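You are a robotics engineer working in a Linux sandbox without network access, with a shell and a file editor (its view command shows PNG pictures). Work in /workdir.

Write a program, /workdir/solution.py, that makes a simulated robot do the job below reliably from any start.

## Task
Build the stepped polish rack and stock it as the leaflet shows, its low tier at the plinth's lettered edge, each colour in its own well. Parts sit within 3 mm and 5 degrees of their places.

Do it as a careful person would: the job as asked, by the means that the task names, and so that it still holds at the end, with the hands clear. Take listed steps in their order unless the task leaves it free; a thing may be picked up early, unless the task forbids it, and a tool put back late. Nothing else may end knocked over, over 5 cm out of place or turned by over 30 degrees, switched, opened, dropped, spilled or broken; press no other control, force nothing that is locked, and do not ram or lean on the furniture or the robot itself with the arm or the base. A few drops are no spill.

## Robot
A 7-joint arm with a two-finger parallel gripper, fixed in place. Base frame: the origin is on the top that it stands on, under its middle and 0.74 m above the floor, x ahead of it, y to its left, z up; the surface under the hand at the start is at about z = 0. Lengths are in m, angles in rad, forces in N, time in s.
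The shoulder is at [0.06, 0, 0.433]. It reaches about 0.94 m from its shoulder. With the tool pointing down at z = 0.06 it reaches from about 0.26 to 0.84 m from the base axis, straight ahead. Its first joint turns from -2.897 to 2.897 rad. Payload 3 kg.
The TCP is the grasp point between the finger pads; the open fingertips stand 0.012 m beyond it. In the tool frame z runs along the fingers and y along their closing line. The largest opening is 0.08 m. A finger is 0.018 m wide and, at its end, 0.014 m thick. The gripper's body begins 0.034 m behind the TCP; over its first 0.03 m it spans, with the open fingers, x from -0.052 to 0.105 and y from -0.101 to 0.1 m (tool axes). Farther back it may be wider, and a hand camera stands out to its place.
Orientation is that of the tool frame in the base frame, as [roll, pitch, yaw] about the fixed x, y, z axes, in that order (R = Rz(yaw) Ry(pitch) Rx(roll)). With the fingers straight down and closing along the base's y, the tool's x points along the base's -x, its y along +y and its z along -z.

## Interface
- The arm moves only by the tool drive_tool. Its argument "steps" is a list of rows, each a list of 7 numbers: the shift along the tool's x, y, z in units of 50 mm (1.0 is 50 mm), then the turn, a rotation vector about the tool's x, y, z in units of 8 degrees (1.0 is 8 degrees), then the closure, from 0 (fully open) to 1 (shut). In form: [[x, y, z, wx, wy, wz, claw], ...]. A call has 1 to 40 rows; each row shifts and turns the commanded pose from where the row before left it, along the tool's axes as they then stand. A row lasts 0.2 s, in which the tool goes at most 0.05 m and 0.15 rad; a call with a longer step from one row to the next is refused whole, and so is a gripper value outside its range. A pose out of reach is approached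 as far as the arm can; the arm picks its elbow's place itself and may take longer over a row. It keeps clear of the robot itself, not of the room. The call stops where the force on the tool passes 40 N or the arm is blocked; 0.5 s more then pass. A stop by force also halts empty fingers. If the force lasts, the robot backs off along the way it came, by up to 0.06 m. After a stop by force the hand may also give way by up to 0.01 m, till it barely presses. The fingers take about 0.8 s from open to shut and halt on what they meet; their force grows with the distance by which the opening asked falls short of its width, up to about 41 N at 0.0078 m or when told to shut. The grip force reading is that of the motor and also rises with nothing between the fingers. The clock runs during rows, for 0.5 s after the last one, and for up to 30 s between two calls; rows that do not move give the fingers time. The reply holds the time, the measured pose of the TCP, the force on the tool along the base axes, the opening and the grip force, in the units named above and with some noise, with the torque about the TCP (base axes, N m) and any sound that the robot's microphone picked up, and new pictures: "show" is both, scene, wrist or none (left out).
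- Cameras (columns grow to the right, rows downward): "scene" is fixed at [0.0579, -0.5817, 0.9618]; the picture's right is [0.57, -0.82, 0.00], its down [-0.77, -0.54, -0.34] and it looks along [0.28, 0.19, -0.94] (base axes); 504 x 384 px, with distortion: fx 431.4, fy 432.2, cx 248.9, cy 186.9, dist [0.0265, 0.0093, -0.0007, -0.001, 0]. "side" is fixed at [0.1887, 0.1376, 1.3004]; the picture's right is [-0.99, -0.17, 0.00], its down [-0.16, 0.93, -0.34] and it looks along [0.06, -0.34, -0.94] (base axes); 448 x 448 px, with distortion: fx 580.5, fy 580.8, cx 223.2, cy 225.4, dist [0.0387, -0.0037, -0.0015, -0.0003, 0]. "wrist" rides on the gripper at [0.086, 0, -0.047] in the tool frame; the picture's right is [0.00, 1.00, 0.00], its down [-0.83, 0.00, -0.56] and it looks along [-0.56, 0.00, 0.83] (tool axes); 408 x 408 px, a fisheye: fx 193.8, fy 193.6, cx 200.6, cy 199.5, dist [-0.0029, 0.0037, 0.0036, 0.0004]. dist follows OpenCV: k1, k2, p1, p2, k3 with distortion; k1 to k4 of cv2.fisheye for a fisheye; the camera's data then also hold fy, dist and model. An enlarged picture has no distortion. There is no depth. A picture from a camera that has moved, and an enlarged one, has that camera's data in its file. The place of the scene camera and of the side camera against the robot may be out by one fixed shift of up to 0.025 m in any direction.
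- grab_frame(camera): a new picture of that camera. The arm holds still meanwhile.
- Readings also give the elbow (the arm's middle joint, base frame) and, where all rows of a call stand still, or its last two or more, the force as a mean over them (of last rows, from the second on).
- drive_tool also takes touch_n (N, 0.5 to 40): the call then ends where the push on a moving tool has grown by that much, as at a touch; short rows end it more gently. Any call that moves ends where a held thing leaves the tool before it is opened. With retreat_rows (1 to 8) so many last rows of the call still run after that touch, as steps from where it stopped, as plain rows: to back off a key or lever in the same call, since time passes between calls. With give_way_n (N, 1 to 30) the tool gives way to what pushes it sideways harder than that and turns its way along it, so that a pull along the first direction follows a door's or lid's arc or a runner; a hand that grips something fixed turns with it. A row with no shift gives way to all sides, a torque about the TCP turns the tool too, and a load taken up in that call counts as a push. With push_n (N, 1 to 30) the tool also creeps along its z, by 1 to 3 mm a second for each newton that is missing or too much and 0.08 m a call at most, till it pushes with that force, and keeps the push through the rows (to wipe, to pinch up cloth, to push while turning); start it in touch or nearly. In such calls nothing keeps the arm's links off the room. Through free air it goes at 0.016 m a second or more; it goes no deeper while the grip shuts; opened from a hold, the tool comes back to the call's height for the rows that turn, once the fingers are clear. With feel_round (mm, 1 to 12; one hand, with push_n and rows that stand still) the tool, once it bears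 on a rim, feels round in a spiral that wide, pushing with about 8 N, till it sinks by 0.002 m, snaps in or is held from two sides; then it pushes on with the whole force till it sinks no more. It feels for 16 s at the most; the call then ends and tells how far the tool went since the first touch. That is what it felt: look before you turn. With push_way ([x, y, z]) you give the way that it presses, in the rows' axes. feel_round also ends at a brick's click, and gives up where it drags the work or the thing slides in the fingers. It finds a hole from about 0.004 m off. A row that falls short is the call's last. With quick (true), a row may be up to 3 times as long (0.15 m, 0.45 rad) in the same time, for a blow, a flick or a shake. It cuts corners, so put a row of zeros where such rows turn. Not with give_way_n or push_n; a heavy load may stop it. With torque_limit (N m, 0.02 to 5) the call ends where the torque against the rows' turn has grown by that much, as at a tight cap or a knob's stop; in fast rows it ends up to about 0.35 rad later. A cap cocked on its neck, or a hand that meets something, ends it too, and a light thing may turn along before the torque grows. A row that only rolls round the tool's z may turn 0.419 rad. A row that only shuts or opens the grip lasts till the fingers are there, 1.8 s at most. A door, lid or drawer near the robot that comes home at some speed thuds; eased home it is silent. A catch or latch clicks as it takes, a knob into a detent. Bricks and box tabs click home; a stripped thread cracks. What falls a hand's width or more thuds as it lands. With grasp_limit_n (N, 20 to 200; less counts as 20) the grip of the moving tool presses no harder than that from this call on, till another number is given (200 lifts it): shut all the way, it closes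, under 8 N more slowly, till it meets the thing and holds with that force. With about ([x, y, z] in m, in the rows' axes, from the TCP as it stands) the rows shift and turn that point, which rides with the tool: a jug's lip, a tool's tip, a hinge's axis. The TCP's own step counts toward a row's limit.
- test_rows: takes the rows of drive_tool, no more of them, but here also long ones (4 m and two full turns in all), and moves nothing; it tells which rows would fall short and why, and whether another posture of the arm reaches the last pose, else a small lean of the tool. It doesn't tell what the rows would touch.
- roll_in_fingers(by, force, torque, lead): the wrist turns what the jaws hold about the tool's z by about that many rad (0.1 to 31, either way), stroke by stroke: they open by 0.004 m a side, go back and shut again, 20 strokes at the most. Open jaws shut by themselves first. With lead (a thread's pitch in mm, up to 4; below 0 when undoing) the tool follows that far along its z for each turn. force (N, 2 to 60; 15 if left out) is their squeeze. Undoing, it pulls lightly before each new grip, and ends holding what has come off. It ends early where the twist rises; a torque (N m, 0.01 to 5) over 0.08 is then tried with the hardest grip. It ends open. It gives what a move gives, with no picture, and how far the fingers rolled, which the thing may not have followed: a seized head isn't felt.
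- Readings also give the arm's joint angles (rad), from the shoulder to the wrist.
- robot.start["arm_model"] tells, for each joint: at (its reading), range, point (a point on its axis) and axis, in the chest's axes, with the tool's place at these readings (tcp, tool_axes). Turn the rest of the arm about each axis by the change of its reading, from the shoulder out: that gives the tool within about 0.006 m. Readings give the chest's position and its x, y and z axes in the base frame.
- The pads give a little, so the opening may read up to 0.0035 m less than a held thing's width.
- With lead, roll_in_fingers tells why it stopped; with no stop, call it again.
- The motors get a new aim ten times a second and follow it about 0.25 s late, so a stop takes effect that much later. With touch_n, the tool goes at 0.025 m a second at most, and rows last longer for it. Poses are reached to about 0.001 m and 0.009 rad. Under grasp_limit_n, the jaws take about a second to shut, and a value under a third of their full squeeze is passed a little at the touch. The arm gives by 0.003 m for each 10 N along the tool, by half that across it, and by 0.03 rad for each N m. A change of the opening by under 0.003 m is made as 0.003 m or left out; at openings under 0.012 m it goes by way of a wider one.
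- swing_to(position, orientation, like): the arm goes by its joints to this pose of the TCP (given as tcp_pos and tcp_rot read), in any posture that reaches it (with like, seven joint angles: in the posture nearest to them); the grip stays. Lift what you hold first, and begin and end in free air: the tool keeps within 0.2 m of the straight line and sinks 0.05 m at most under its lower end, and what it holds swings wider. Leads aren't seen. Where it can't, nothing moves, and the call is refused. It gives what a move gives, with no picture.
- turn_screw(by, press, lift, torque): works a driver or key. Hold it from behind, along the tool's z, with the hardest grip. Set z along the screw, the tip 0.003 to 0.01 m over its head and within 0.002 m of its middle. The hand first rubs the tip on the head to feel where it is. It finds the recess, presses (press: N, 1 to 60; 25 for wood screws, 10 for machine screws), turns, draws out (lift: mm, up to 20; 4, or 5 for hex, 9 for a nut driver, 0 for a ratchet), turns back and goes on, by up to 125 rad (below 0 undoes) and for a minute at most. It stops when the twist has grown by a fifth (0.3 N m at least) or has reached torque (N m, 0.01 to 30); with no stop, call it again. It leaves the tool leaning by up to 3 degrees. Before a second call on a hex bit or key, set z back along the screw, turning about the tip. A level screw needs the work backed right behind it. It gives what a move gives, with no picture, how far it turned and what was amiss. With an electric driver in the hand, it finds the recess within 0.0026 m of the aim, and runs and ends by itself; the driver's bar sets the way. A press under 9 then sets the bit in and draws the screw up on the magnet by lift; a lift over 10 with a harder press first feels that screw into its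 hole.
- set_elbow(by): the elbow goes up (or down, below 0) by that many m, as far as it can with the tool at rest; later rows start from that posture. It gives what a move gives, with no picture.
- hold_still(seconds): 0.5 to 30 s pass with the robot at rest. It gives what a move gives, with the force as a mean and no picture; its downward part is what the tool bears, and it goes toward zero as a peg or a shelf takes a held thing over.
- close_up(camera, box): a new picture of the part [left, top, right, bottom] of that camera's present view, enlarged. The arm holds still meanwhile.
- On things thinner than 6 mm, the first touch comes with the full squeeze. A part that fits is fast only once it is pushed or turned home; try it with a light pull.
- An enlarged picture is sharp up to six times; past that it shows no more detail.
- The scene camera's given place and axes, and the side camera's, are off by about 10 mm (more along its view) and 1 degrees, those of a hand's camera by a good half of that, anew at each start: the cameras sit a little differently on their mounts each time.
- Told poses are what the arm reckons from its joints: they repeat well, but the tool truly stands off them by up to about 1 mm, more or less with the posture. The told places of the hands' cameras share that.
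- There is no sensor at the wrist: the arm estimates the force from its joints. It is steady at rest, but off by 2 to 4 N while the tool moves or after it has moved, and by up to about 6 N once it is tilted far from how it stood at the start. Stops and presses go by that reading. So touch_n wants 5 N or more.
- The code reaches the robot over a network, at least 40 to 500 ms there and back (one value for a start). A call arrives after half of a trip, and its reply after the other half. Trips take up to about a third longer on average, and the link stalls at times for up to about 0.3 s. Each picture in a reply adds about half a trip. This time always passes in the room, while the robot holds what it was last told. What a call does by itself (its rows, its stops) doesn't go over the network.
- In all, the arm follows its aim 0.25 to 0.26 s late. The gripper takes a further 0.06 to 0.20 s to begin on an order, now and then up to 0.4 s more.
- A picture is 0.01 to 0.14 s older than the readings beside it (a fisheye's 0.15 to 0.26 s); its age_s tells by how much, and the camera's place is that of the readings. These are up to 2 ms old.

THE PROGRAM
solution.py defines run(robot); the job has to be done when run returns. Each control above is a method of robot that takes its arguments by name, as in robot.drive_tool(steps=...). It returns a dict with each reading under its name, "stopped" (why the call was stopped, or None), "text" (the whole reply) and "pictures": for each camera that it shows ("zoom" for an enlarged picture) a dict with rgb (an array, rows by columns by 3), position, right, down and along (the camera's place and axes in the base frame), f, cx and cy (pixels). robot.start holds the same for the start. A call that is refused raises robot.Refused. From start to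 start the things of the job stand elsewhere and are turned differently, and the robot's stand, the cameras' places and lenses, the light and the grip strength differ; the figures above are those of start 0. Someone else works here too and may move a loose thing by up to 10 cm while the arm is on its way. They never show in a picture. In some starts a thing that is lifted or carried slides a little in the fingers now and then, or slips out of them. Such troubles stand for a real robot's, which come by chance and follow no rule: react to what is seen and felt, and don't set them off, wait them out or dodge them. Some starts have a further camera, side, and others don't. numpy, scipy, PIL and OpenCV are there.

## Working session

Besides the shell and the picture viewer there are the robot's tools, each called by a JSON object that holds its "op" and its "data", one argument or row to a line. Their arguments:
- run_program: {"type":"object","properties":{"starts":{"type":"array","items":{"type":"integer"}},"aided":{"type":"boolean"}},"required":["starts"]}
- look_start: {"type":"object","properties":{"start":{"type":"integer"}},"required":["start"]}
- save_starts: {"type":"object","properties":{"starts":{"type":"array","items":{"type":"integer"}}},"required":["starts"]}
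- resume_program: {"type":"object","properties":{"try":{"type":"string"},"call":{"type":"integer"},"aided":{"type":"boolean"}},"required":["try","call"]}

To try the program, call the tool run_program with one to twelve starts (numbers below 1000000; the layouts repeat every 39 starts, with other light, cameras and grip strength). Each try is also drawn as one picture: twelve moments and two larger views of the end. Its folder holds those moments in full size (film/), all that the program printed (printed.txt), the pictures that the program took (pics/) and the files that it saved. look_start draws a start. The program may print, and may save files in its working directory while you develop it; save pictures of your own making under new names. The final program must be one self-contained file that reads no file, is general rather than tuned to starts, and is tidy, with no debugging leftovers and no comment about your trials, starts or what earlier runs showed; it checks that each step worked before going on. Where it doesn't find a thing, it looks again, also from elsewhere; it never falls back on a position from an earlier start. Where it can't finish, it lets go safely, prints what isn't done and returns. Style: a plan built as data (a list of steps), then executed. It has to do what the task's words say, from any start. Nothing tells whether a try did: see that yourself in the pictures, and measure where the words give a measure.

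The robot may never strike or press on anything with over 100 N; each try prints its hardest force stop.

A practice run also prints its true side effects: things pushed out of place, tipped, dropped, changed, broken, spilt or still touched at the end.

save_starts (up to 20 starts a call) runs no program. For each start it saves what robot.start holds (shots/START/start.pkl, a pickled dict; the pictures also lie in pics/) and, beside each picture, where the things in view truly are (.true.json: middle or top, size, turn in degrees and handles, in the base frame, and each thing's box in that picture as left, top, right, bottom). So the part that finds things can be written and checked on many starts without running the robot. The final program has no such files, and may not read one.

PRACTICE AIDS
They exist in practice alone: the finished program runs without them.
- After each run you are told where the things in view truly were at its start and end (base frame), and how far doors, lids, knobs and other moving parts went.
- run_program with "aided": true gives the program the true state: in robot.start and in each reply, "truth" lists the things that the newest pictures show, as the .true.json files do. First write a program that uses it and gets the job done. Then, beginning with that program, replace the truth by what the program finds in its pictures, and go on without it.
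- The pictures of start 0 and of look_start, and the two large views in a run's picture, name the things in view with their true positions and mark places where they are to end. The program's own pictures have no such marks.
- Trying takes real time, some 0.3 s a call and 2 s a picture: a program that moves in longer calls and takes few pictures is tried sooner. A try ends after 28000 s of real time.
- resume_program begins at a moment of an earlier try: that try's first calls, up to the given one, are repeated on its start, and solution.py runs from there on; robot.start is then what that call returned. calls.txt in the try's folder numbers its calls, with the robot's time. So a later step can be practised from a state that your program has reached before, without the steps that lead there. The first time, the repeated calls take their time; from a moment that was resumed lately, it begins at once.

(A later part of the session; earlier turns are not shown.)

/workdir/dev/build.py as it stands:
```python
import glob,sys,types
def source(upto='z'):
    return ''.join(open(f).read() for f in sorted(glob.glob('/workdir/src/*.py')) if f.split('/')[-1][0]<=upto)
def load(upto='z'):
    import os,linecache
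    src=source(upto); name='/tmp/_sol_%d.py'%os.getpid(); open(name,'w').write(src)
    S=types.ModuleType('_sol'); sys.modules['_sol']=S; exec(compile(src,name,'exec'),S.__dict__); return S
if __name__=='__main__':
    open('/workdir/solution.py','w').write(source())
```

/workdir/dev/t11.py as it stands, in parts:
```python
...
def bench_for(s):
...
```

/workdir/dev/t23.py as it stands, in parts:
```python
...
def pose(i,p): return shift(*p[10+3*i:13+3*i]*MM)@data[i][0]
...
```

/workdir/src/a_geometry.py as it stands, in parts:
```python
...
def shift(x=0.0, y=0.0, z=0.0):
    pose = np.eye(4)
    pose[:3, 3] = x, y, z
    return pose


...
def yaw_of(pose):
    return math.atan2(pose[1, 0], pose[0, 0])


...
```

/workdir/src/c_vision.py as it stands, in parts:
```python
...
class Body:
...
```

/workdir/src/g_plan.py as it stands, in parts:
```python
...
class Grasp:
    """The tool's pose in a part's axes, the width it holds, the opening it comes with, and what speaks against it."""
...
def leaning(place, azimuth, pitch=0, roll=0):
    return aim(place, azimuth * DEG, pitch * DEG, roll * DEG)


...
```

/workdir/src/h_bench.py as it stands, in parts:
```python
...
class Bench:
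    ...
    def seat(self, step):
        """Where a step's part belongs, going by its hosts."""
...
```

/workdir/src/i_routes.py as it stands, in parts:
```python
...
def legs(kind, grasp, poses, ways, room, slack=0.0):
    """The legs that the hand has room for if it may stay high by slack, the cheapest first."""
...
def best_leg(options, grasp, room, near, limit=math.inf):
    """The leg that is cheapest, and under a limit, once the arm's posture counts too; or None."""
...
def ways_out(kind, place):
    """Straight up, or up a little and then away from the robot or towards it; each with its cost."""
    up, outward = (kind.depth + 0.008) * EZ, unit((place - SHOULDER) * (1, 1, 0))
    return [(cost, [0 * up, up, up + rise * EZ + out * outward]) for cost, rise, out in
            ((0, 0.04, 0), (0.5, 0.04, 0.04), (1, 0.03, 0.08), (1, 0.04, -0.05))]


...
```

```bash
cd /workdir; cat src/c_vision.py src/d_finding.py
```

```text
# ---------------------------------------------------------------- pictures

MOUNT = shift(0.0858, 0, -0.0474) @ np.array(
    [[0, -0.8271, -0.5620, 0], [1, 0, 0, 0], [0, -0.5620, 0.8271, 0], [0, 0, 0, 1]])


def hand_outline(opening):
    """Boxes in the tool's axes that hide things from the hand camera."""
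    boxes = [box((-0.04, 0.0185), (-0.11, 0.11), (-0.1, -0.034))]
    for sign in (1, -1):
        inner = opening / 2 - 0.002
        boxes.append(box((-0.011, 0.011), (sign * inner, sign * (inner + 0.018)), (-0.012, 0.014)))
        boxes.append(box((-0.012, 0.012), (sign * (inner + 0.002), sign * (inner + 0.024)), (-0.022, -0.006)))
        boxes.append(box((-0.013, 0.013), (sign * (inner + 0.002), sign * (inner + 0.03)), (-0.05, -0.016)))
    return boxes


def hidden(points, eye, boxes, slack=0.0):
    """Which points lie behind any of the boxes, as seen from eye."""
    if not len(boxes) or not len(points):
        return np.zeros(len(points), bool)
    boxes = np.array(boxes)
    way = points - eye
    way = np.where(np.abs(way) < 1e-9, 1e-9, way)[:, None]
    low, high = (boxes[:, 0] + slack - eye) / way, (boxes[:, 1] - slack - eye) / way
    enter, leave = np.minimum(low, high).max(2), np.maximum(low, high).min(2)
    return ((enter < leave) & (enter < 1) & (leave > 0)).any(1)


class View:
    """One picture of the hand camera; mount is the shared correction of that camera's told pose."""

    def __init__(self, picture, opening, mount):
        axes = np.array([picture["right"], picture["down"], picture["along"]], float).T
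        left, _, right = np.linalg.svd(axes)
        self.told = shift(*picture["position"])
        self.told[:3, :3] = left @ right
        self.tool = self.told @ inverse(MOUNT)
        self.mount = mount
        self.sag = np.eye(4)
        self.rgb = np.asarray(picture["rgb"])
        self.image = self.rgb.astype(np.float32)
        self.size = np.array(self.rgb.shape[1::-1])
        self.focal = np.array([picture["f"], picture.get("fy", picture["f"])], float)
        self.centre = np.array([picture["cx"], picture["cy"]], float) - 0.5
        self.bend = np.array(picture["dist"], float) if picture.get("model") == "fisheye" else None
        self.screens = [(self.tool, hand_outline(opening), 0.0)]

    @property
    def pose(self):
        return self.told @ self.sag @ self.mount.pose

    def _spread(self, angle):
        return 1 + np.polyval(np.r_[self.bend[::-1], 0], angle ** 2)

    def pixels(self, points):
        local = carry(inverse(self.pose), points)
        if self.bend is None:
            flat = local[..., :2] / np.maximum(local[..., 2:], 1e-6)
        else:
            across = np.linalg.norm(local[..., :2], axis=-1, keepdims=True) + 1e-12
            angle = np.arctan2(across, local[..., 2:])
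            flat = local[..., :2] / across * angle * self._spread(np.minimum(angle, 1.3))
        return flat * self.focal + self.centre

    def rays(self, pixels):
        """Unit directions in the camera's axes."""
        flat = (np.asarray(pixels, float) - self.centre) / self.focal
        if self.bend is None:
            return unit(np.concatenate([flat, np.ones_like(flat[..., :1])], -1))
        spread = np.linalg.norm(flat, axis=-1, keepdims=True) + 1e-12
        angle = spread
        for _ in range(5):
            angle = spread / self._spread(angle)
        return np.concatenate([flat / spread * np.sin(angle), np.cos(angle)], -1)

    def framed(self, pixels, border=3):
        inside = ((pixels > border) & (pixels < self.size - 1 - border)).all(-1)
        if self.bend is not None:
            inside &= np.linalg.norm(pixels - self.centre, axis=-1) < 0.515 * self.size[0] - border
        return inside

    def sees(self, points, bodies=()):
        """Which points are in the picture and hidden neither by the hand nor by the bodies."""
        seen = self.framed(self.pixels(points))
        eye = self.pose[:3, 3]
        for pose, boxes, slack in self.screens + [(b.pose, b.shape.screens, 0.5 * MM) for b in bodies]:
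            back = inverse(pose)
            seen[seen] = ~hidden(carry(back, points[seen]), carry(back, eye), boxes, slack)
        return seen

    def colours(self, pixels):
        flat = pixels.reshape(-1, 2).astype(np.float32)
        padded = np.resize(flat, (-(-len(flat) // 512), 512, 2))
        found = cv2.remap(self.image, padded, None, cv2.INTER_LINEAR, borderMode=cv2.BORDER_REPLICATE)
        return found.reshape(-1, 3)[:len(flat)].reshape(*pixels.shape[:-1], 3)


# ---------------------------------------------------------------- fitting edges

@dataclass(eq=False)
class Body:
    shape: Shape
    pose: np.ndarray
    colour: str = ""
    support: float = 0.0
    evidence: float = 0.0
    views: tuple = ()
    astray: bool = False

    @property
    def place(self):
        return carry(self.pose, self.shape.middle)

    @property
    def holders(self):
        """The holder on its tray that a loose part of this kind stands in, if it is upright."""
        return [Body(self.shape.holder, self.pose)] if self.shape.holder and self.pose[2, 2] > 0.99 and not self.astray else []


@dataclass(eq=False)
class Freedom:
    """Bodies that move as one about a frame, and how far (six deviations in its axes) they may."""
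    bodies: list
    frame: np.ndarray
    spread: np.ndarray
    moved: np.ndarray = field(default_factory=lambda: np.zeros(6))


def trace(view, body, scene, reach):
    """Looks for the body's edges within reach (m) of where they should be in the view."""
    eye = view.pose[:3, 3]
    points, tangents, bright, weight, tinted = body.shape.edges(carry(inverse(body.pose), eye))
    points, tangents, bright = carry(body.pose, points), tangents @ body.pose[:3, :3].T, bright @ body.pose[:3, :3].T
    sight = unit(points - eye)
    keep = view.sees(points, scene) & (np.abs(dot(sight, tangents)) < 0.985) & (weight > 0)
    if keep.sum() < 3:
        return None
    points, tangents, bright, weight, tinted, sight = (a[keep] for a in (points, tangents, bright, weight, tinted, sight))
    at = view.pixels(points)
    along = unit(view.pixels(points + 0.1 * MM * tangents) - at)
    across = along[:, ::-1] * (1, -1)
    scale = np.abs(dot(view.pixels(points + 0.1 * MM * unit(np.cross(sight, tangents))) - at, across)) / (0.1 * MM)
    polarity = np.sign(dot(view.pixels(points + 0.1 * MM * bright) - at, across))
    window = np.clip(reach * scale, 1.5, 30)
    steps = np.arange(-math.ceil(window.max()) - 4, math.ceil(window.max()) + 4.1, 0.5)
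    spots = at[:, None] + steps[:, None] * across[:, None]
    stride = np.clip(0.5 * MM * scale, 0.6, 2.5)[:, None, None] * along[:, None]
    profile = sum(view.colours(spots + k * stride) for k in (-1, 0, 1)) / 3
    slope = 2 * ndimage.gaussian_filter1d(profile, 1.8, axis=1, order=1, mode="nearest")
    middle = np.abs(steps) <= 3
    slope /= profile[:, middle].mean((1, 2))[:, None, None] + 15
    tint = np.linalg.norm(slope - slope.mean(2, keepdims=True), axis=2)
    light = slope.mean(2) * polarity[:, None]
    strength = np.where(polarity[:, None] != 0, light, np.hypot(slope.mean(2), 1.5 * tint))
    strength = np.where(tinted[:, None], np.hypot(0.25 * slope.mean(2), 2 * tint), strength)
    peaks = (strength >= np.roll(strength, 1, 1)) & (strength > np.roll(strength, -1, 1))
    peaks &= (np.abs(steps) <= window[:, None]) & view.framed(spots, 1)
    merit = peaks * np.maximum(strength, 0) ** 0.7 * np.exp(-0.7 * (steps / window[:, None]) ** 2)
    rows, best = np.arange(len(points)), np.clip(merit.argmax(1), 1, len(steps) - 2)
    before, top, after = (strength[rows, best + k] for k in (-1, 0, 1))
    found = steps[best] + 0.25 * (before - after) / np.minimum(before - 2 * top + after, -1e-9)
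    clear = np.clip((top - 0.012) / 0.05, 0, 1) * (merit.max(1) > 0)
    found = np.where(clear > 0, found, 0.0)
    planes = unit(np.cross(view.rays(at + found[:, None] * across) @ view.pose[:3, :3].T, tangents))
    return dict(points=points, planes=planes, miss=dot(planes, points - eye), scale=scale,
                weight=weight, clear=clear, at=at, found=at + found[:, None] * across, keep=keep)


def _lever(edges, frame):
    """How the misses change as the points make a small motion in the axes of frame."""
    moment = np.cross(edges["points"] - frame[:3, 3], edges["planes"])
    return np.c_[edges["planes"] @ frame[:3, :3], moment @ frame[:3, :3]]


def fit(freedoms, views, scene=(), reaches=(4, 2.5, 1.5, 1, 0.7), mount=None):
    """Moves the bodies till their edges lie on those in the views; with mount, calibrates the camera too."""
    moving = [b for f in freedoms for b in f.bodies]
    scene = moving + [b for b in scene if b not in moving]
    stations = []
    if mount is not None:
        for view in views:
            if not any(gap(view.told, group[0].told)[0] < MM for group in stations):
                stations.append([v for v in views if gap(view.told, v.told)[0] < MM])
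    size = 6 * (len(freedoms) + (len(stations) + 1 if mount is not None else 0))
    for reach in np.array(reaches) * MM:
        traced = [(i, b, v, trace(v, b, scene, reach)) for i, f in enumerate(freedoms) for b in f.bodies for v in views]
        traced = [t for t in traced if t[3] is not None]
        if not traced:
            break
        levers = []
        for i, _, view, edges in traced:
            lever = np.zeros((len(edges["miss"]), size))
            lever[:, 6 * i:6 * i + 6] = _lever(edges, freedoms[i].frame)
            if mount is not None:
                k = len(freedoms) + next(k for k, group in enumerate(stations) if view in group)
                lever[:, 6 * k:6 * k + 6] = lever[:, -6:] = -_lever(edges, view.pose)
            levers.append(lever)
        lever = np.vstack(levers)
        miss, scale, weight, clear = (np.concatenate([t[3][key] for t in traced]) for key in ("miss", "scale", "weight", "clear"))
        noise = np.hypot(0.3 / scale, 0.06 * MM)
        spread, moved = [f.spread for f in freedoms], [f.moved for f in freedoms]
        if mount is not None:
            spread += [STATION_SPREAD] * len(stations) + [MOUNT_SPREAD]
            moved += [offset(np.eye(4), group[0].sag) for group in stations] + [offset(np.eye(4), mount.pose)]
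        stiffness, moved = np.concatenate(spread) ** -2.0, np.concatenate(moved)
        step = np.zeros(size)
        for tolerance in (0.7, 0.45, 0.3, 0.2, 0.2):
            width = np.maximum(tolerance * reach, 1.5 * noise)
            trust = 0.15 * weight * clear / noise ** 2 / (1 + ((miss + lever @ step) / width) ** 2) ** 2
            weighted = lever.T * trust
            step = -np.linalg.solve(weighted @ lever + np.diag(stiffness), weighted @ miss + stiffness * moved)
        steps = step.reshape(-1, 6)
        for freedom, six in zip(freedoms, steps):
            motion = freedom.frame @ nudge(six) @ np.linalg.inv(freedom.frame)
            freedom.frame, freedom.moved = motion @ freedom.frame, freedom.moved + six
            for body in freedom.bodies:
                body.pose = motion @ body.pose
        if mount is not None:
            mount.pose = mount.pose @ nudge(steps[-1])
            for group, six in zip(stations, steps[len(freedoms):]):
                for view in group:
                    view.sag = view.sag @ nudge(six)
    for body in moving:
        judge(body, views, scene)


def judge(body, views, scene):
    """Notes on the body how many edge samples should show, and the share of them that do."""
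    hits = total = 0.0
    for view in views:
        edges = trace(view, body, scene, 1.5 * MM)
        if edges is not None:
            close = np.abs(edges["miss"]) < np.maximum(0.5 * MM, 0.7 / edges["scale"])
            hits += np.sum(edges["weight"] * close * (edges["clear"] > 0.15))
            total += np.sum(edges["weight"])
    body.support, body.evidence = hits / (total + 3), total


def spread(shifts, turns):
    """Six deviations from shifts in mm and turns in degrees."""
    return np.r_[np.broadcast_to(shifts, 3) * MM, np.broadcast_to(turns, 3) * DEG]


STATION_SPREAD = spread(0.4, 0.06)
MOUNT_SPREAD = spread((5, 5, 9), 0.6)


def wide(views):
    """The whole pictures among the views."""
    return [view for view in views if view.bend is not None]


# ---------------------------------------------------------------- finding things

# Tones by hue and its leeway (degrees), range of saturation, and range of log brightness against a tier's white.
TONES = {"red": (31, 11, (0.5, 9), (-9, 9)), "orange": (55, 8, (0.58, 9), (-9, 9)), "yellow": (83, 9, (0.46, 9), (-9, 9)),
         "green": (157, 22, (0.25, 9), (-9, 9)), "teal": (-154, 18, (0.28, 9), (-9, 9)), "blue": (-108, 15, (0.47, 9), (-9, 9)),
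         "purple": (-59, 18, (0.28, 9), (-9, 9)), "pink": (3, 18, (0.17, 0.5), (-0.85, 9)), "black": (0, 999, (-9, 0.25), (-9, -1.2)),
         "wood": (68, 14, (0.22, 9), (-9, 9)), "brass": (75, 14, (0.2, 9), (-0.9, 9)), "white": (0, 999, (-9, 0.17), (-0.6, 9))}
CELL = 2.5 * MM
THIRDS = np.full((1, 3), 1 / 3)


def tone_of(rgb, name):
    """How well colours, with white at one, match a tone: from 0 to 1."""
    def within(value, limits, softness):
        return np.clip(0.5 + np.minimum(value - limits[0], limits[1] - value) / softness, 0, 1)

    hue, leeway, saturation, brightness = TONES[name]
    red, green, blue = np.moveaxis(np.log(rgb + 0.03), -1, 0)
    a, b = (red - green) / math.sqrt(2), (red + green - 2 * blue) / math.sqrt(6)
    return (within(wrap(np.arctan2(b, a) - hue * DEG) / DEG, (-leeway, leeway), 8) * within(np.hypot(a, b), saturation, 0.14)
            * within((red + green + blue) / 3, brightness, 0.35))


class Chart:
    """Views laid over one another on level planes, in a square of cells round a centre, with a margin to it.
    The edges of known bodies are left out."""

    def __init__(self, views, centre, reach, white, margin=0.14, known=()):
        self.views, self.white = views, np.float32(white)
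        self.count, self.margin = int(2 * reach / CELL), int(margin / CELL)
        self.corner = np.asarray(centre[:2]) - reach
        self.layers, self.tones = {}, {}
        self.masks = []
        for view in views:
            pixels = np.stack(np.meshgrid(*(np.arange(1.5, side, 4) for side in view.size)), -1)
            clear = view.sees(carry(view.pose, view.rays(pixels.reshape(-1, 2)))).reshape(pixels.shape[:2])
            mask = cv2.resize(ndimage.binary_erosion(clear, border_value=1).astype(np.float32), tuple(view.size))
            for body in known:
                points = carry(body.pose, body.shape.edges(carry(inverse(body.pose), view.pose[:3, 3]))[0])
                for pixel in view.pixels(points[view.sees(points, known)]).round().astype(int).tolist():
                    cv2.circle(mask, pixel, 2, 0, -1)
            self.masks.append(mask)

    def layer(self, z):
        """The views' colours and shares at this height, and the mean maps of their edges."""
        if z not in self.layers:
            steps = np.arange(-self.margin, self.count + self.margin) * CELL
            points = np.stack(np.meshgrid(self.corner[0] + steps, self.corner[1] + steps, [z], indexing="ij"), -1)[:, :, 0]
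            colours, shares, edges = [], [], 0
            for view, mask in zip(self.views, self.masks):
                pixels = view.pixels(points).astype(np.float32)
                sight = view.pose[:3, 3] - points
                sharpness = np.clip(view.focal[0] * CELL * sight[..., 2] / dot(sight, sight), 0, 1.5).astype(np.float32)
                shares.append(cv2.remap(mask, pixels, None, cv2.INTER_LINEAR) * sharpness ** 2)
                smooth = cv2.GaussianBlur(view.rgb, (0, 0), max(0.3, 0.3 * view.focal[0] * CELL / max(sight[0, 0, 2], 0.05)))
                colours.append(cv2.remap(smooth, pixels, None, cv2.INTER_LINEAR))
                gx, gy = np.gradient(cv2.GaussianBlur(np.log(colours[-1] / self.white + 0.1), (0, 0), 0.6), axis=(0, 1))
                lx, ly, xx, yy, xy = (cv2.transform(part, THIRDS) for part in (gx, gy, gx * gx, gy * gy, gx * gy))
                size, energy = np.sqrt(lx * lx + ly * ly + 0.1 ** 2), xx + yy + 0.05 ** 2
                edges = edges + shares[-1] * np.array([lx / size, ly / size, (xx - yy) / energy, 2 * xy / energy])
            total = sum(shares) + 0.1
            self.layers[z] = colours, [(share / total).astype(np.float16) for share in shares], edges / total
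        return self.layers[z]

    def tone(self, z, name):
        if (z, name) not in self.tones:
            colours, shares, _ = self.layer(z)
            self.tones[z, name] = sum(s * tone_of(c / self.white, name) for c, s in zip(colours, shares)).astype(np.float32)
        return self.tones[z, name]

    def sweep(self, shape, rest, colour, count):
        """The count likeliest poses of a shape that rests in this way, with their scores."""
        def height(point):
            return round((point[2] + TRAY_FLOOR / 2) / 0.004) * 0.004

        above = carry(inverse(rest), EZ * 10)
        points, tangents, bright, weight, _ = shape.edges(above)
        steepest = 0.1 if np.abs(rest[2, :3]).max() > 0.999 else 0.85
        keep = np.flatnonzero((np.abs(tangents @ rest[2, :3]) < steepest) & (weight > 0) & ~hidden(points, above, shape.screens, 0.5 * MM))
        keep = keep[::max(1, len(keep) // 50)]
        worth = (0.3 if shape is BOTTLE else 0.6 if shape.patches else 1.0) * weight[keep] / weight[keep].sum()
        points, spin_flat = carry(rest, points[keep]), rest[0, :3] + 1j * rest[1, :3]
        terms = []
        for point, along, lit, w in zip(points, tangents[keep] @ spin_flat, bright[keep] @ spin_flat, worth):
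            maps, across = self.layer(height(point))[2], 1j * along / abs(along)
            pair, phase, power = (maps[:2], across * np.sign((lit / across).real), 1) if lit else (maps[2:], across ** 2, 2)
            terms += [(point, pair[0], w * phase, power), (point, pair[1], -1j * w * phase, power)]
        for point, tone, w in shape.patches:
            point = carry(rest, point)
            terms.append((point, self.tone(height(np.maximum(point, 0)), colour if tone == "polish" else tone), w, 0))
        points, charts, phases, powers = zip(*terms)
        spots, phases, powers = np.array(points) @ (1, 1j, 0) / CELL, np.array(phases), np.array(powers)
        radius = np.linalg.norm(carry(rest, shape.corners)[:, :2], axis=1).max()
        yaws = [0.0] if radius < 0.02 else np.linspace(0, 2 * math.pi, int(2 * math.pi * radius / 0.006), endpoint=False)
        best, best_yaw = np.zeros((2, self.count, self.count), np.float32)
        for yaw in yaws:
            spun = np.round(spots * np.exp(1j * yaw)) + self.margin * (1 + 1j)
            cells = np.clip([spun.real, spun.imag], 0, 2 * self.margin).astype(int).T.tolist()
            score = np.zeros_like(best)
            for (i, j), chart, w in zip(cells, charts, (phases * np.exp(1j * yaw * powers)).real.tolist()):
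                cv2.scaleAdd(chart[i:i + self.count, j:j + self.count], w, score, score)
            best_yaw[score > best] = yaw
            best = np.maximum(best, score)
        peaks = np.argwhere((best == cv2.dilate(best, np.ones((13, 13)))) & (best > 0.1))
        peaks = sorted(map(tuple, peaks), key=lambda peak: -best[peak])[:count]
        return [(level(*(self.corner + np.array(peak) * CELL), 0, best_yaw[peak]) @ rest, float(best[peak])) for peak in peaks]


def upright(body, shifts, turns):
    """Lets a body move about the upright axes through its middle."""
    return Freedom([body], shift(*body.place), spread(shifts, turns))


def overlap(body, others):
    """Whether so much of a body lies within others that it cannot be a thing of its own."""
    points = carry(body.pose, body.shape.samples[::3, :3])
    balls = np.c_[points, np.full(len(points), 3 * MM)][:, None]
    return np.mean(Solids([(b.pose, b.shape.solids) for b in others]).gap_to_balls(balls) < 0) > 0.5


def colour_share(bottle, views, scene, white):
    """How much of what shows of a bottle's belly has its colour."""
    points = carry(bottle.pose, np.vstack([circle(0.0105, z, 12) for z in (0.012, 0.026)]))
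    screens = [b for b in scene if b is not bottle] + [Body(Shape("cap", BOTTLE.screens[1::2]), bottle.pose)]
    shown = np.vstack([view.colours(view.pixels(points))[view.sees(points, screens)] for view in views])
    return tone_of(shown / white, bottle.colour).sum() / (len(shown) + 1)
```

```bash
cd /workdir; cat dev/t11.py dev/t16.py dev/wrap.py dev/t27.py dev/st.py dev/lg.sh
```

```text
from lab import *
import time
def bench_for(s):
    B=Bench(); T=true_bodies(s); pl=[b for b in T if b.shape is PLINTH][0]
    B.built['plinth']=pl; B.loose=[b for b in T if b is not pl]
    cols=iter("red orange yellow green teal blue purple pink black".split())
    for b in B.loose:
        if b.shape is BOTTLE: b.colour=next(cols)
    rot=s in (10,21,28,30)
    r=[b for b in T if b.shape is RAIL]; far=max(r,key=lambda b:b.place[0])
    B.loose.append(Body(LEAFLET,(level(.49,.21,.004,-45*DEG) if rot else level(.505,far.place[1]+.08,.004,-90*DEG))@LEAFLET.rests[0]))
    B.ground+=[p for b in T for p in carry(b.pose,b.shape.corners)]
    return B
class Fake(Job):
    def __init__(j,B,verbose):
        j.bench=B; j.out=[]; j.verbose=verbose; j.moved=[]; j.grasp=None
        class A: pass
        j.arm=A(); j.arm.joints=np.array([-.3,-.3,0,2.68,0,.76,0]); j.arm.goal=forward(j.arm.joints)[0][0]; j.arm.opening=.08; j.arm.holding=None
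    def go(j,pose,joints):
        room,so=j.bench.room(),j.solids(); r=passage(room,so,j.arm.goal,j.arm.joints,pose,joints)
        first=[q for p,q in rises(room,so,j.arm.goal,j.arm.joints) if gap(p,r[0])[0]<1e-6][0]; st=[first]+r[1]; c=room.gap_along(np.vstack([swept(a,b) for a,b in zip(st,st[1:])]),so)
        j.arm.goal,j.arm.joints=pose,joints
        return '%d%s'%(c*1000,'p'*(len(r[1])-1)),c
    def take(j,kind,tr):
        j.arm.opening=tr.grasp.opening; j.c1=j.go(along(tr.take.way,tr.take.pose@tr.grasp.pose)[-1],tr.take.joints); j.tr=tr
        j.bench.pick_up(tr.part); j.grasp=tr.grasp; j.arm.opening=tr.grasp.width
    def put(j,leg,name):
        tr=j.tr; g=tr.grasp; c2=j.go(along(leg.way,leg.pose@g.pose)[-1],leg.joints)
        hg=[j.bench.room().hand_gap(hand(g.opening),l.pose@g.pose)*1000 for l in (tr.take,tr.put)]
        if j.verbose or tr.cost>5 or min(hg)<2 or min(j.c1[1],c2[1])<.010 or name[0]=='R':
            j.out.append('%s:%.1f+%.1f+%.1f/w%d,%d°/%d,%d/%s,%s'%(name,g.cost,tr.take.cost,tr.put.cost,g.width*1000,round(math.degrees(math.acos(min(1,-g.pose[2,2])))),*hg,j.c1[0],c2[0]))
        p=j.bench.held; j.bench.held=None; p.pose=leg.pose; return p
    def set_down(j,kind,leg): p=j.put(leg,'R'); j.bench.loose.append(p); p.astray=leg.pose[2,2]<.9
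    def insert(j,step,leg): j.bench.built[step.name]=j.put(leg,step.name[:3] if step.kind is not RAILS else 'r'+step.name[12])
def simulate(s,verbose=False,B=None,steps=PLAN):
    B=B or bench_for(s); t0=time.time(); j=Fake(B,verbose); j.search=lambda sort:None
    for step in steps:
        parts=[b for b in B.loose if (b.shape,b.colour)==step.sort]
        if not parts: continue
        try:
            for _ in range(4):
                j.attempt(step)
                if step.name in B.built: break
            else: raise Trouble
        except Trouble:
            j.out.append(step.name+':FAIL'); p=B.held or parts[0]; B.held=None; p.pose=B.seat(step); B.loose=[b for b in B.loose if b is not p]; B.built[step.name]=p
    print(s,'%.0fs'%(time.time()-t0),' '.join(j.out),flush=True)
if __name__=='__main__':
    for s in map(int,sys.argv[1:]): simulate(s,verbose=len(sys.argv)<3)
from t11 import *
def why(room,joints,solids=None):
    poses,balls=forward(joints); c,r=balls[...,:3],balls[...,3]
    overhead=np.maximum(HEADROOM-c[...,2],(room.eaves[1]-c[...,:2]@room.eaves[0].T).min(2))-r
    around=(room.bounds-c[...,:2]@COMPASS.T).min(2)-r
    th=np.array([room.things.gap_to_balls(balls[:,k:k+1])[0] for k in range(balls.shape[1])])
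    print('q',joints,'tcp',poses[0][:3,3],'all %.0f'%(room.arm_gaps(joints)[0]*1e3),'over %.0f(%d) around %.0f(%d) things %.0f(%d)'%(overhead.min()*1e3,overhead.argmin(),around.min()*1e3,around.argmin(),th.min()*1e3,th.argmin()), 'hand %.0f'%(room.hand_gap(solids,poses[0])*1e3) if solids else '')
if __name__=='__main__':
    B=bench_for(0); room=B.room()
    for q in ([-.3,-.3,0,2.25,0,1.19,0],[-.3,-.3,0,2.5,0,.94,0],[-.3,-.5,0,2.6,0,1.04,0],[-.3,-.2,0,2.55,0,.79,0],[-.3,-.35,0,2.65,0,.84,0]): why(room,np.array(q))
    for s in (1,6,10):
        B=bench_for(s); print(s,[ (b.shape.name,np.round(b.place[:2]*1000),round(yaw_of(b.pose)/DEG)) for b in B.bodies if b.shape in(PLINTH,LEAFLET,TIER)])
"""dev only: logging around the built program"""
import sys,time,traceback,pickle,os; sys.path.insert(0,'/workdir/dev')
import builtins,numpy as np,cv2,re
def pack(b): return (b.shape.name,b.colour,b.pose.copy())
def make(S,after=None):
    log=open('log.txt','w')
    def say(*a): print(*a,file=log,flush=True)
    np.set_printoptions(precision=2,suppress=True,linewidth=220)
    def both(*a): say('PRINT',*a); print(*a)
    S.print=both; S.say=say
    CALLS=[]
    class R:
        def __init__(s,r): s._r=r; s.start=r.start; s.Refused=r.Refused; s.n=0; s.truth=None; s.clock=0; s.last=r.start
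        def __getattr__(s,name):
            def call(**kw):
                s.n+=1
                try: r=getattr(s._r,name)(**kw)
                except s.Refused as e: s.n-=1; say('   #%d %s REFUSED %s from %s to %s'%(s.n,name,str(e)[:200],list(s.last['joint angles']),np.round(kw.get('like',[]),3).tolist())); raise
                if 'tcp_pos' in r: CALLS.append((s.n,name,{k:r[k] for k in ('clock','tcp_pos','tcp_rot','force','joint angles','gripper_width','stopped')}))
                if 'truth' in r: s.truth=r['truth']
                s.clock=r.get('clock',s.clock)
                if 'tcp_pos' in r: s.last=r
                if name=='swing_to' and np.abs(np.array(r['joint angles'])-kw['like'])[[1,3,4,5,6]].max()>.12: say('   #%d swing ended off by'%s.n,np.array(r['joint angles'])-kw['like'])
                for p in r.get('pictures',{}).values(): p['n']=s.n
                snd=re.findall(r'(?im)^.*(?:sound|heard|click|thud).*$',r.get('text',''))
                if r.get('stopped') or snd: say('   #%d %s t=%.0f F=%s w=%s %s %s'%(s.n,name,s.clock,r.get('force'),r.get('gripper_width'),(r.get('stopped') or '')[:80]+' at %s'%r.get('tcp_pos'),snd))
                return r
            return call
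    init=S.View.__init__
    def vinit(self,picture,*a,**k): init(self,picture,*a,**k); self.n=picture.get('n',0)
    S.View.__init__=vinit
    fit=S.fit; FITS=[]
    def lfit(freedoms,views,scene=(),reaches=(4,2.5,1.5,1,0.7),mount=None):
        who=sys._getframe(1).f_code.co_name
        before=[pack(b) for f in freedoms for b in f.bodies]
        fit(freedoms,views,scene,reaches,mount)
        if who in('settle','add_landmarks') or (who=='fitted' and reaches[-1]>1): return
        say('   fit %s #%d:'%(who,views[-1].n),' | '.join('%s %s %s'%(f.bodies[0].shape.name,np.round(f.moved*1000,1),' '.join('%.2f'%b.support for b in f.bodies)) for f in freedoms[:1 if mount else 9]),('mount %s'%(S.offset(np.eye(4),mount.pose)*1000)) if mount else '')
        FITS.append(dict(who=who,views=[(v.n,v.pose,v.tool,v.screens,v.mount.pose) for v in views],before=before,after=[pack(b) for f in freedoms for b in f.bodies],scene=[pack(b) for b in scene]))
    S.fit=lfit
    def around(cls,name,f,post=None):
        if not hasattr(cls,name): return
        g=getattr(cls,name)
        def h(self,*a,**k):
            f and f(self,*a,**k); r=g(self,*a,**k); post and post(self,r,*a,**k); return r
        setattr(cls,name,h)
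    def ontake(job,kind,tr):
        g=tr.grasp.pose; say('  take #%d t=%.0f'%(job.arm.robot.n,job.arm.robot.clock),tr.part.shape.name,tr.part.colour,tr.part.place*1000,'w %.0f'%(tr.grasp.width*1000),'tool z',g[:3,2],'at',g[:3,3]*1000,'cost %.1f %.1f'%(tr.take.cost,tr.put.cost),tr.take.joints)
    def onattempt(job,step):
        b=job.bench; say('STEP',step.name,'#%d t=%.0f'%(job.arm.robot.n,job.arm.robot.clock))
        pickle.dump(dict(loose=[pack(x)+(x.astray,) for x in b.loose],built={k:pack(x) for k,x in b.built.items()},white=b.white,ground=b.ground,mount=job.arm.mount.pose,vacated=[pack(x) for x in b.vacated],fixtures=[pack(x) for x in b.fixtures],goal=job.arm.goal,claw=job.arm.claw,last_seen={(k[0].name,k[1]):v for k,v in b.last_seen.items()}),open('state_%04d.pkl'%job.arm.robot.n,'wb'))
    def aftergrip(job,r,*a,**k):
        first=getattr(job,'_g0',None)
        say('   grip slid',S.offset(first,job.grasp.pose)*1000,'w %.1f'%(job.arm.opening*1000),'sup %.2f'%job.bench.held.support)
    def ontook(job,r,kind,tr): job._g0=tr.grasp.pose.copy(); say('   took w %.1f F %s'%(job.arm.opening*1000,job.arm.robot.last.get('gripper_force')))
    around(S.Job,'take',ontake,ontook); around(S.Job,'attempt',onattempt); around(S.Job,'measure_grip',None,aftergrip)
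    around(S.Job,'lower',None,lambda job,r,*a,**k:say('   lowered: short %.1f'%(r*1000),job.arm.robot.last.get('force')))
    def run(robot):
        t=time.time(); r=R(robot)
        try: (after or S.run)(r)
        except BaseException: say(traceback.format_exc()); print('EXC',traceback.format_exc()[-200:])
        pickle.dump(FITS,open('fits.pkl','wb'))
        import resource; pickle.dump(CALLS,open('calls.pkl','wb')); say('real %.0f s, cpu %.0f, rss %.0f MB, clock %.0f, calls %d'%(time.time()-t,time.process_time(),resource.getrusage(0).ru_maxrss/1e3,r.clock,r.n))
    return run,say
def load():
    import build,types
    S=types.ModuleType('_sol'); sys.modules['_sol']=S
    src=build.source(); open('program.py','w').write(src); exec(compile(src,'program.py','exec'),S.__dict__); return S
def restore(S,robot,path):
    """a Job in the state saved at the beginning of an attempt"""
    d=pickle.load(open(path,'rb')); SH={s.name:s for s in (S.PLINTH,S.SIDE,S.TIER,S.RAIL,S.BOTTLE,S.LEAFLET,S.SIDE.holder,S.RAIL.holder)}; SH['holder']=S.SIDE.holder
    B=lambda t:S.Body(SH[t[0]],t[2],t[1],astray=len(t)>3 and t[3])
    job=S.Job(robot); b=job.bench
    b.loose=[B(t) for t in d['loose']]; b.built={k:B(t) for k,t in d['built'].items()}; b.vacated=[B(t) for t in d['vacated']]; b.fixtures=[B(t) for t in d['fixtures']]
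    b.white,b.ground=d['white'],d['ground']; b.last_seen={(SH[k[0]],k[1]):v for k,v in d['last_seen'].items()}
    job.arm.mount.pose,job.arm.goal,job.arm.claw=d['mount'],d['goal'],d['claw']
    return job
from lab import *
import re,ast
def selfgaps(q):
    poses,balls=forward(q); w=balls[:,WRIST_BALLS,None]
    tb=np.linalg.norm(w[...,:3]-BASE_BALLS[:,:3],axis=3)-w[...,3]-BASE_BALLS[:,3]
    base=np.tile(BASE_BALLS,(len(poses),1,1)); base[...,:3]=(BASE_BALLS[:,:3]-poses[:,None,:3,3])@poses[:,:3,:3]
    st=Solids([(np.eye(4),STAND)])
    return np.c_[PALM_SOLIDS.gap_to_balls(base),tb.min((1,2)),st.gap_to_balls(balls),[st.gap_to(hand(.08),p,.2) for p in poses]]*1000
seen=set()
for f in sorted(glob.glob('/workdir/runs/01[6-9]*/log.txt')):
    for l in open(f):
        m=re.search(r'REFUSED (.*?) from (\[.*?\]) to (\[.*?\])',l)
        if m:
            a,b=(np.array(ast.literal_eval(m[k])) for k in (2,3)); key=tuple(np.round(np.r_[b,a[4]],0))
            if key in seen: continue
            seen.add(key); q=swept(a,b); P=forward(q)[0][:,:3,3]; g=selfgaps(q)
            print(f[14:25],l.split()[0],'to',b,'gaps',g.min(0).round(),'end',g[-1].round(),'sink %.0f'%(1000*(min(P[0,2],P[-1,2])-P[:,2].min())),'dq %.1f'%np.abs(a-b).max(),'tcp',P[-1])
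from lab import *
import pickle,wrap as W,_sol
class Stub:
    Refused=Exception
    start=dict(tcp_pos=[.4,0,.3],tcp_rot=[3.14,0,3.14],gripper_width=.08,stopped=None,**{'joint angles':[0,0,0,2.5,0,.6,0]})
def state(run,n): return W.restore(_sol,Stub(),f'/workdir/runs/{run}/state_{n:04d}.pkl')
#!/bin/bash
grep -v -E "^   fit |the force on the tool changed|^   review" /workdir/runs/$1/log.txt | cut -c1-${2:-160}
```

```bash
cd /workdir/dev; cat lab.py; cat > t31.py <<'EOF'
from t11 import *
import _sol
for s in map(int,sys.argv[1:]):
    B=bench_for(s)
    print(s,'plinth',B.built['plinth'].place*1000,round(yaw_of(B.built['plinth'].pose)/DEG),'leaflet',[(b.pose[:2,3]*1000,round(yaw_of(b.pose)/DEG)) for b in B.loose if b.shape is LEAFLET])
    B.loose=[b for b in B.loose if b.shape not in (SIDE,TIER)]
    for st in PLAN[:5]: B.built[st.name]=Body(st.kind.shape,B.seat(st))
    for r in [b for b in B.loose if b.shape is RAIL]:
        room=B.room(r); out=[]
        for x in (0,15,-15,30,-30,45,-45):
            for pitch in (0,12,-12,25,-25):
                g=Grasp(leaning((x * MM, 0, BAR_HEIGHT), 0, pitch) @ shift(z=-4 * MM), 2 * BAR_RADIUS, 0.014,0)
                L=legs(RAILS,g,[r.pose@t for t in RAILS.twins],ways_out(RAILS,r.place),room); l=best_leg(L,g,room,None)
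                if l: out.append('%d/%d:%.1f'%(x,pitch,l.cost))
        print('  rail',r.place*1000,round(yaw_of(r.pose)/DEG),' '.join(out[:14]))
EOF
OMP_NUM_THREADS=1 python3 t31.py 3 4 7 21 28 30 34 6
```

```text
import sys; sys.path.insert(0,'/workdir/dev')
import build,os; build.load(os.environ.get('UPTO','z'))
from _sol import *; import _sol; _sol.say=print if os.environ.get("SAY") else (lambda *a:None)
from util import loadpic,glob,save,truth; from mont import mont
np.set_printoptions(precision=2,suppress=True,linewidth=200)
def views_of(run,mount,opening=.08):
    fs=[f for f in sorted(glob.glob(f'/workdir/runs/{run}/pics/*.png')) if '000_' not in f]
    return [View(loadpic(f),opening,mount) for f in fs]
def true_bodies(s):
    out=[]
    for t in truth(s):
        sh={'rack plinth':PLINTH,'stepped side':SIDE,'rack tier':TIER,'guard rail':RAIL,'gel polish':BOTTLE}[t['name']]
        if t['tilt']>20: continue
        out.append(Body(sh,level(*t['centre'][:2],t['foot_top_z'][0],t['yaw']*DEG)))
    return out
def draw(v,bodies,scene,k=2):
    im=cv2.resize(v.rgb,None,fx=k,fy=k,interpolation=cv2.INTER_CUBIC)
    for b in bodies:
        e=trace(v,b,scene,1*MM)
        if e is None: continue
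        for a,m,c,s in zip(e['at'],e['miss'],e['clear'],e['scale']):
            ok=c>0.15 and abs(m)<max(.0003,.5/s)
            cv2.circle(im,tuple(int(x) for x in ((a+.5)*k-.5)*16),14,(0,255,0) if ok else (255,0,255),-1,cv2.LINE_AA,4)
    return im[:,:,::-1]
3 plinth [ 335.  -233.     9.5] -81 leaflet [(array([ 505., -401.]), -90)]
  rail [ 383.   -484.     26.45] -88 0/0:1.1 0/12:0.6 0/-12:0.6 0/25:0.6 0/-25:0.6 15/0:1.1 15/12:1.3 15/-12:0.6 15/25:0.8 15/-25:2.0 -15/0:1.1 -15/12:0.6 -15/-12:1.3 -15/25:2.0
  rail [ 418.   -482.     26.45] -88 0/0:1.1 0/12:0.6 0/-12:0.6 0/25:0.6 0/-25:0.6 15/0:1.1 15/12:1.3 15/-12:0.6 15/25:0.9 15/-25:1.9 -15/0:1.1 -15/12:0.6 -15/-12:1.3 -15/25:1.7
  rail [ 453.   -481.     26.45] -88 
4 plinth [ 326.  -209.     9.5] 75 leaflet [(array([ 505., -412.]), -90)]
  rail [ 387.   -491.     26.45] -91 15/0:2.4 -15/0:2.4 30/0:0.3 30/-12:0.7 30/-25:1.1 -30/0:0.3 -30/12:0.7 -30/25:1.1 45/0:0.2 45/12:1.0 45/-12:0.7 45/-25:1.7 -45/0:0.2 -45/12:0.7
  rail [ 422.   -491.     26.45] -91 0/0:1.1 0/12:0.8 0/-12:0.8 0/25:0.9 0/-25:1.2 15/0:1.1 15/12:2.4 15/-12:0.7 15/25:3.2 15/-25:0.6 -15/0:1.1 -15/12:0.7 -15/-12:2.4 -15/25:0.6
  rail [ 457.   -492.     26.45] -91 
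7 plinth [ 354.  -279.     9.5] 80 leaflet [(array([ 505., -452.]), -90)]
  rail [ 384.   -534.     26.45] -88 0/0:1.1 0/12:1.5 0/-12:1.5 0/25:1.0 0/-25:1.0 15/0:1.1 15/-12:0.6 15/-25:1.0 -15/0:1.1 -15/12:0.6 -15/25:1.0 30/0:1.1 30/-12:0.6 -30/0:1.1
  rail [ 419.   -533.     26.45] -88 0/0:1.1 0/12:1.4 0/-12:1.4 0/25:1.0 0/-25:1.0 15/0:1.1 15/-12:0.6 15/-25:1.4 -15/0:1.1 -15/12:0.6 -15/25:0.9 30/0:1.1 30/-12:0.6 -30/0:1.1
  rail [ 454.   -532.     26.45] -88 
21 plinth [264.  235.    9.5] 166 leaflet [(array([490., 210.]), -45)]
  rail [467.    71.    26.45] -45 0/0:0.4 0/12:1.4 0/-12:1.7 0/25:1.5 0/-25:3.7 15/0:0.2 15/12:0.8 15/-12:1.6 15/25:1.5 15/-25:3.5 -15/0:0.2 -15/12:1.7 -15/-12:0.8 -15/25:1.5
  rail [491.    95.    26.45] -45 0/0:0.3 0/12:1.0 0/-12:1.6 0/25:1.4 0/-25:2.4 15/0:0.2 15/12:0.8 15/-12:1.5 15/25:1.4 15/-25:2.6 -15/0:0.2 -15/12:1.1 -15/-12:0.8 -15/25:1.4
  rail [516.   120.    26.45] -45 
28 plinth [279.  227.    9.5] -52 leaflet [(array([490., 210.]), -45)]
  rail [468.    61.    26.45] -42 0/0:1.1 0/12:1.6 0/-12:1.6 0/25:1.3 0/-25:1.3 15/0:1.1 15/-12:0.5 15/-25:3.0 -15/0:1.1 -15/12:0.5 30/0:1.1 -30/0:1.1 -30/12:0.8 45/0:1.1
  rail [492.    87.    26.45] -42 0/0:1.1 0/12:1.6 0/-12:1.6 0/25:1.2 0/-25:1.2 15/0:1.1 15/-12:0.7 15/-25:4.1 -15/0:1.1 -15/12:0.7 -15/25:1.7 30/0:1.1 -30/0:1.1 -30/12:1.8
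  rail [515.   113.    26.45] -42 
30 plinth [270.  218.    9.5] 139 leaflet [(array([490., 210.]), -45)]
  rail [467.    71.    26.45] -45 0/0:2.3 0/12:1.8 0/-12:2.1 0/25:1.1 0/-25:3.2 15/0:1.1 15/-12:1.5 15/-25:3.6 -15/0:1.1 -15/12:1.5 -15/25:1.1 30/0:0.3 -30/0:0.3 -30/12:1.1
  rail [492.    96.    26.45] -45 0/0:1.1 0/12:1.1 0/-12:1.6 0/25:1.4 0/-25:2.5 15/0:1.1 15/12:2.6 15/-12:1.3 15/25:3.2 15/-25:2.5 -15/0:1.1 -15/12:1.0 -15/-12:3.4 -15/25:1.4
  rail [516.   120.    26.45] -45 
34 plinth [ 322.  -252.     9.5] -91 leaflet [(array([ 505., -468.]), -90)]
  rail [ 384.   -547.     26.45] -91 0/0:1.1 0/12:1.4 0/-12:1.4 0/25:1.0 0/-25:1.0 15/0:1.1 15/-12:0.6 15/-25:1.0 -15/0:1.1 -15/12:0.6 -15/25:0.9 30/0:1.1 30/-12:0.6 30/-25:1.3
  rail [ 419.   -548.     26.45] -91 0/0:1.1 0/12:1.4 0/-12:1.4 0/25:1.0 0/-25:1.0 15/0:1.1 15/-12:0.6 15/-25:0.9 -15/0:1.1 -15/12:0.6 -15/25:0.9 30/0:1.1 30/-12:0.6 30/-25:1.0
  rail [ 454.   -548.     26.45] -91 
6 plinth [305.   -4.    9.5] -94 leaflet [(array([ 505., -189.]), -90)]
  rail [ 382.   -272.     26.45] -88 0/0:1.1 0/12:1.5 0/-12:1.5 0/25:1.6 0/-25:3.0 15/0:1.1 15/-12:1.4 15/-25:2.6 -15/0:1.1 -15/12:1.7 -15/25:1.2 30/0:1.1 30/-12:1.8 30/-25:2.8
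  rail [ 417.   -271.     26.45] -88 0/0:1.1 0/12:1.5 0/-12:1.5 0/25:1.6 0/-25:2.2 15/0:1.1 15/-12:2.9 15/-25:2.0 -15/0:1.1 -15/12:1.1 -15/25:1.1 30/0:1.1 30/-12:2.7 30/-25:2.3
  rail [ 452.   -269.     26.45] -88 
```

```bash
cd /workdir; ls shots/3 shots/3/pics
```

```text
shots/3:
pics
start.pkl

shots/3/pics:
000_scene.json
000_scene.png
000_scene.true.json
000_side.json
000_side.png
000_side.true.json
000_wrist.json
000_wrist.png
000_wrist.true.json
```

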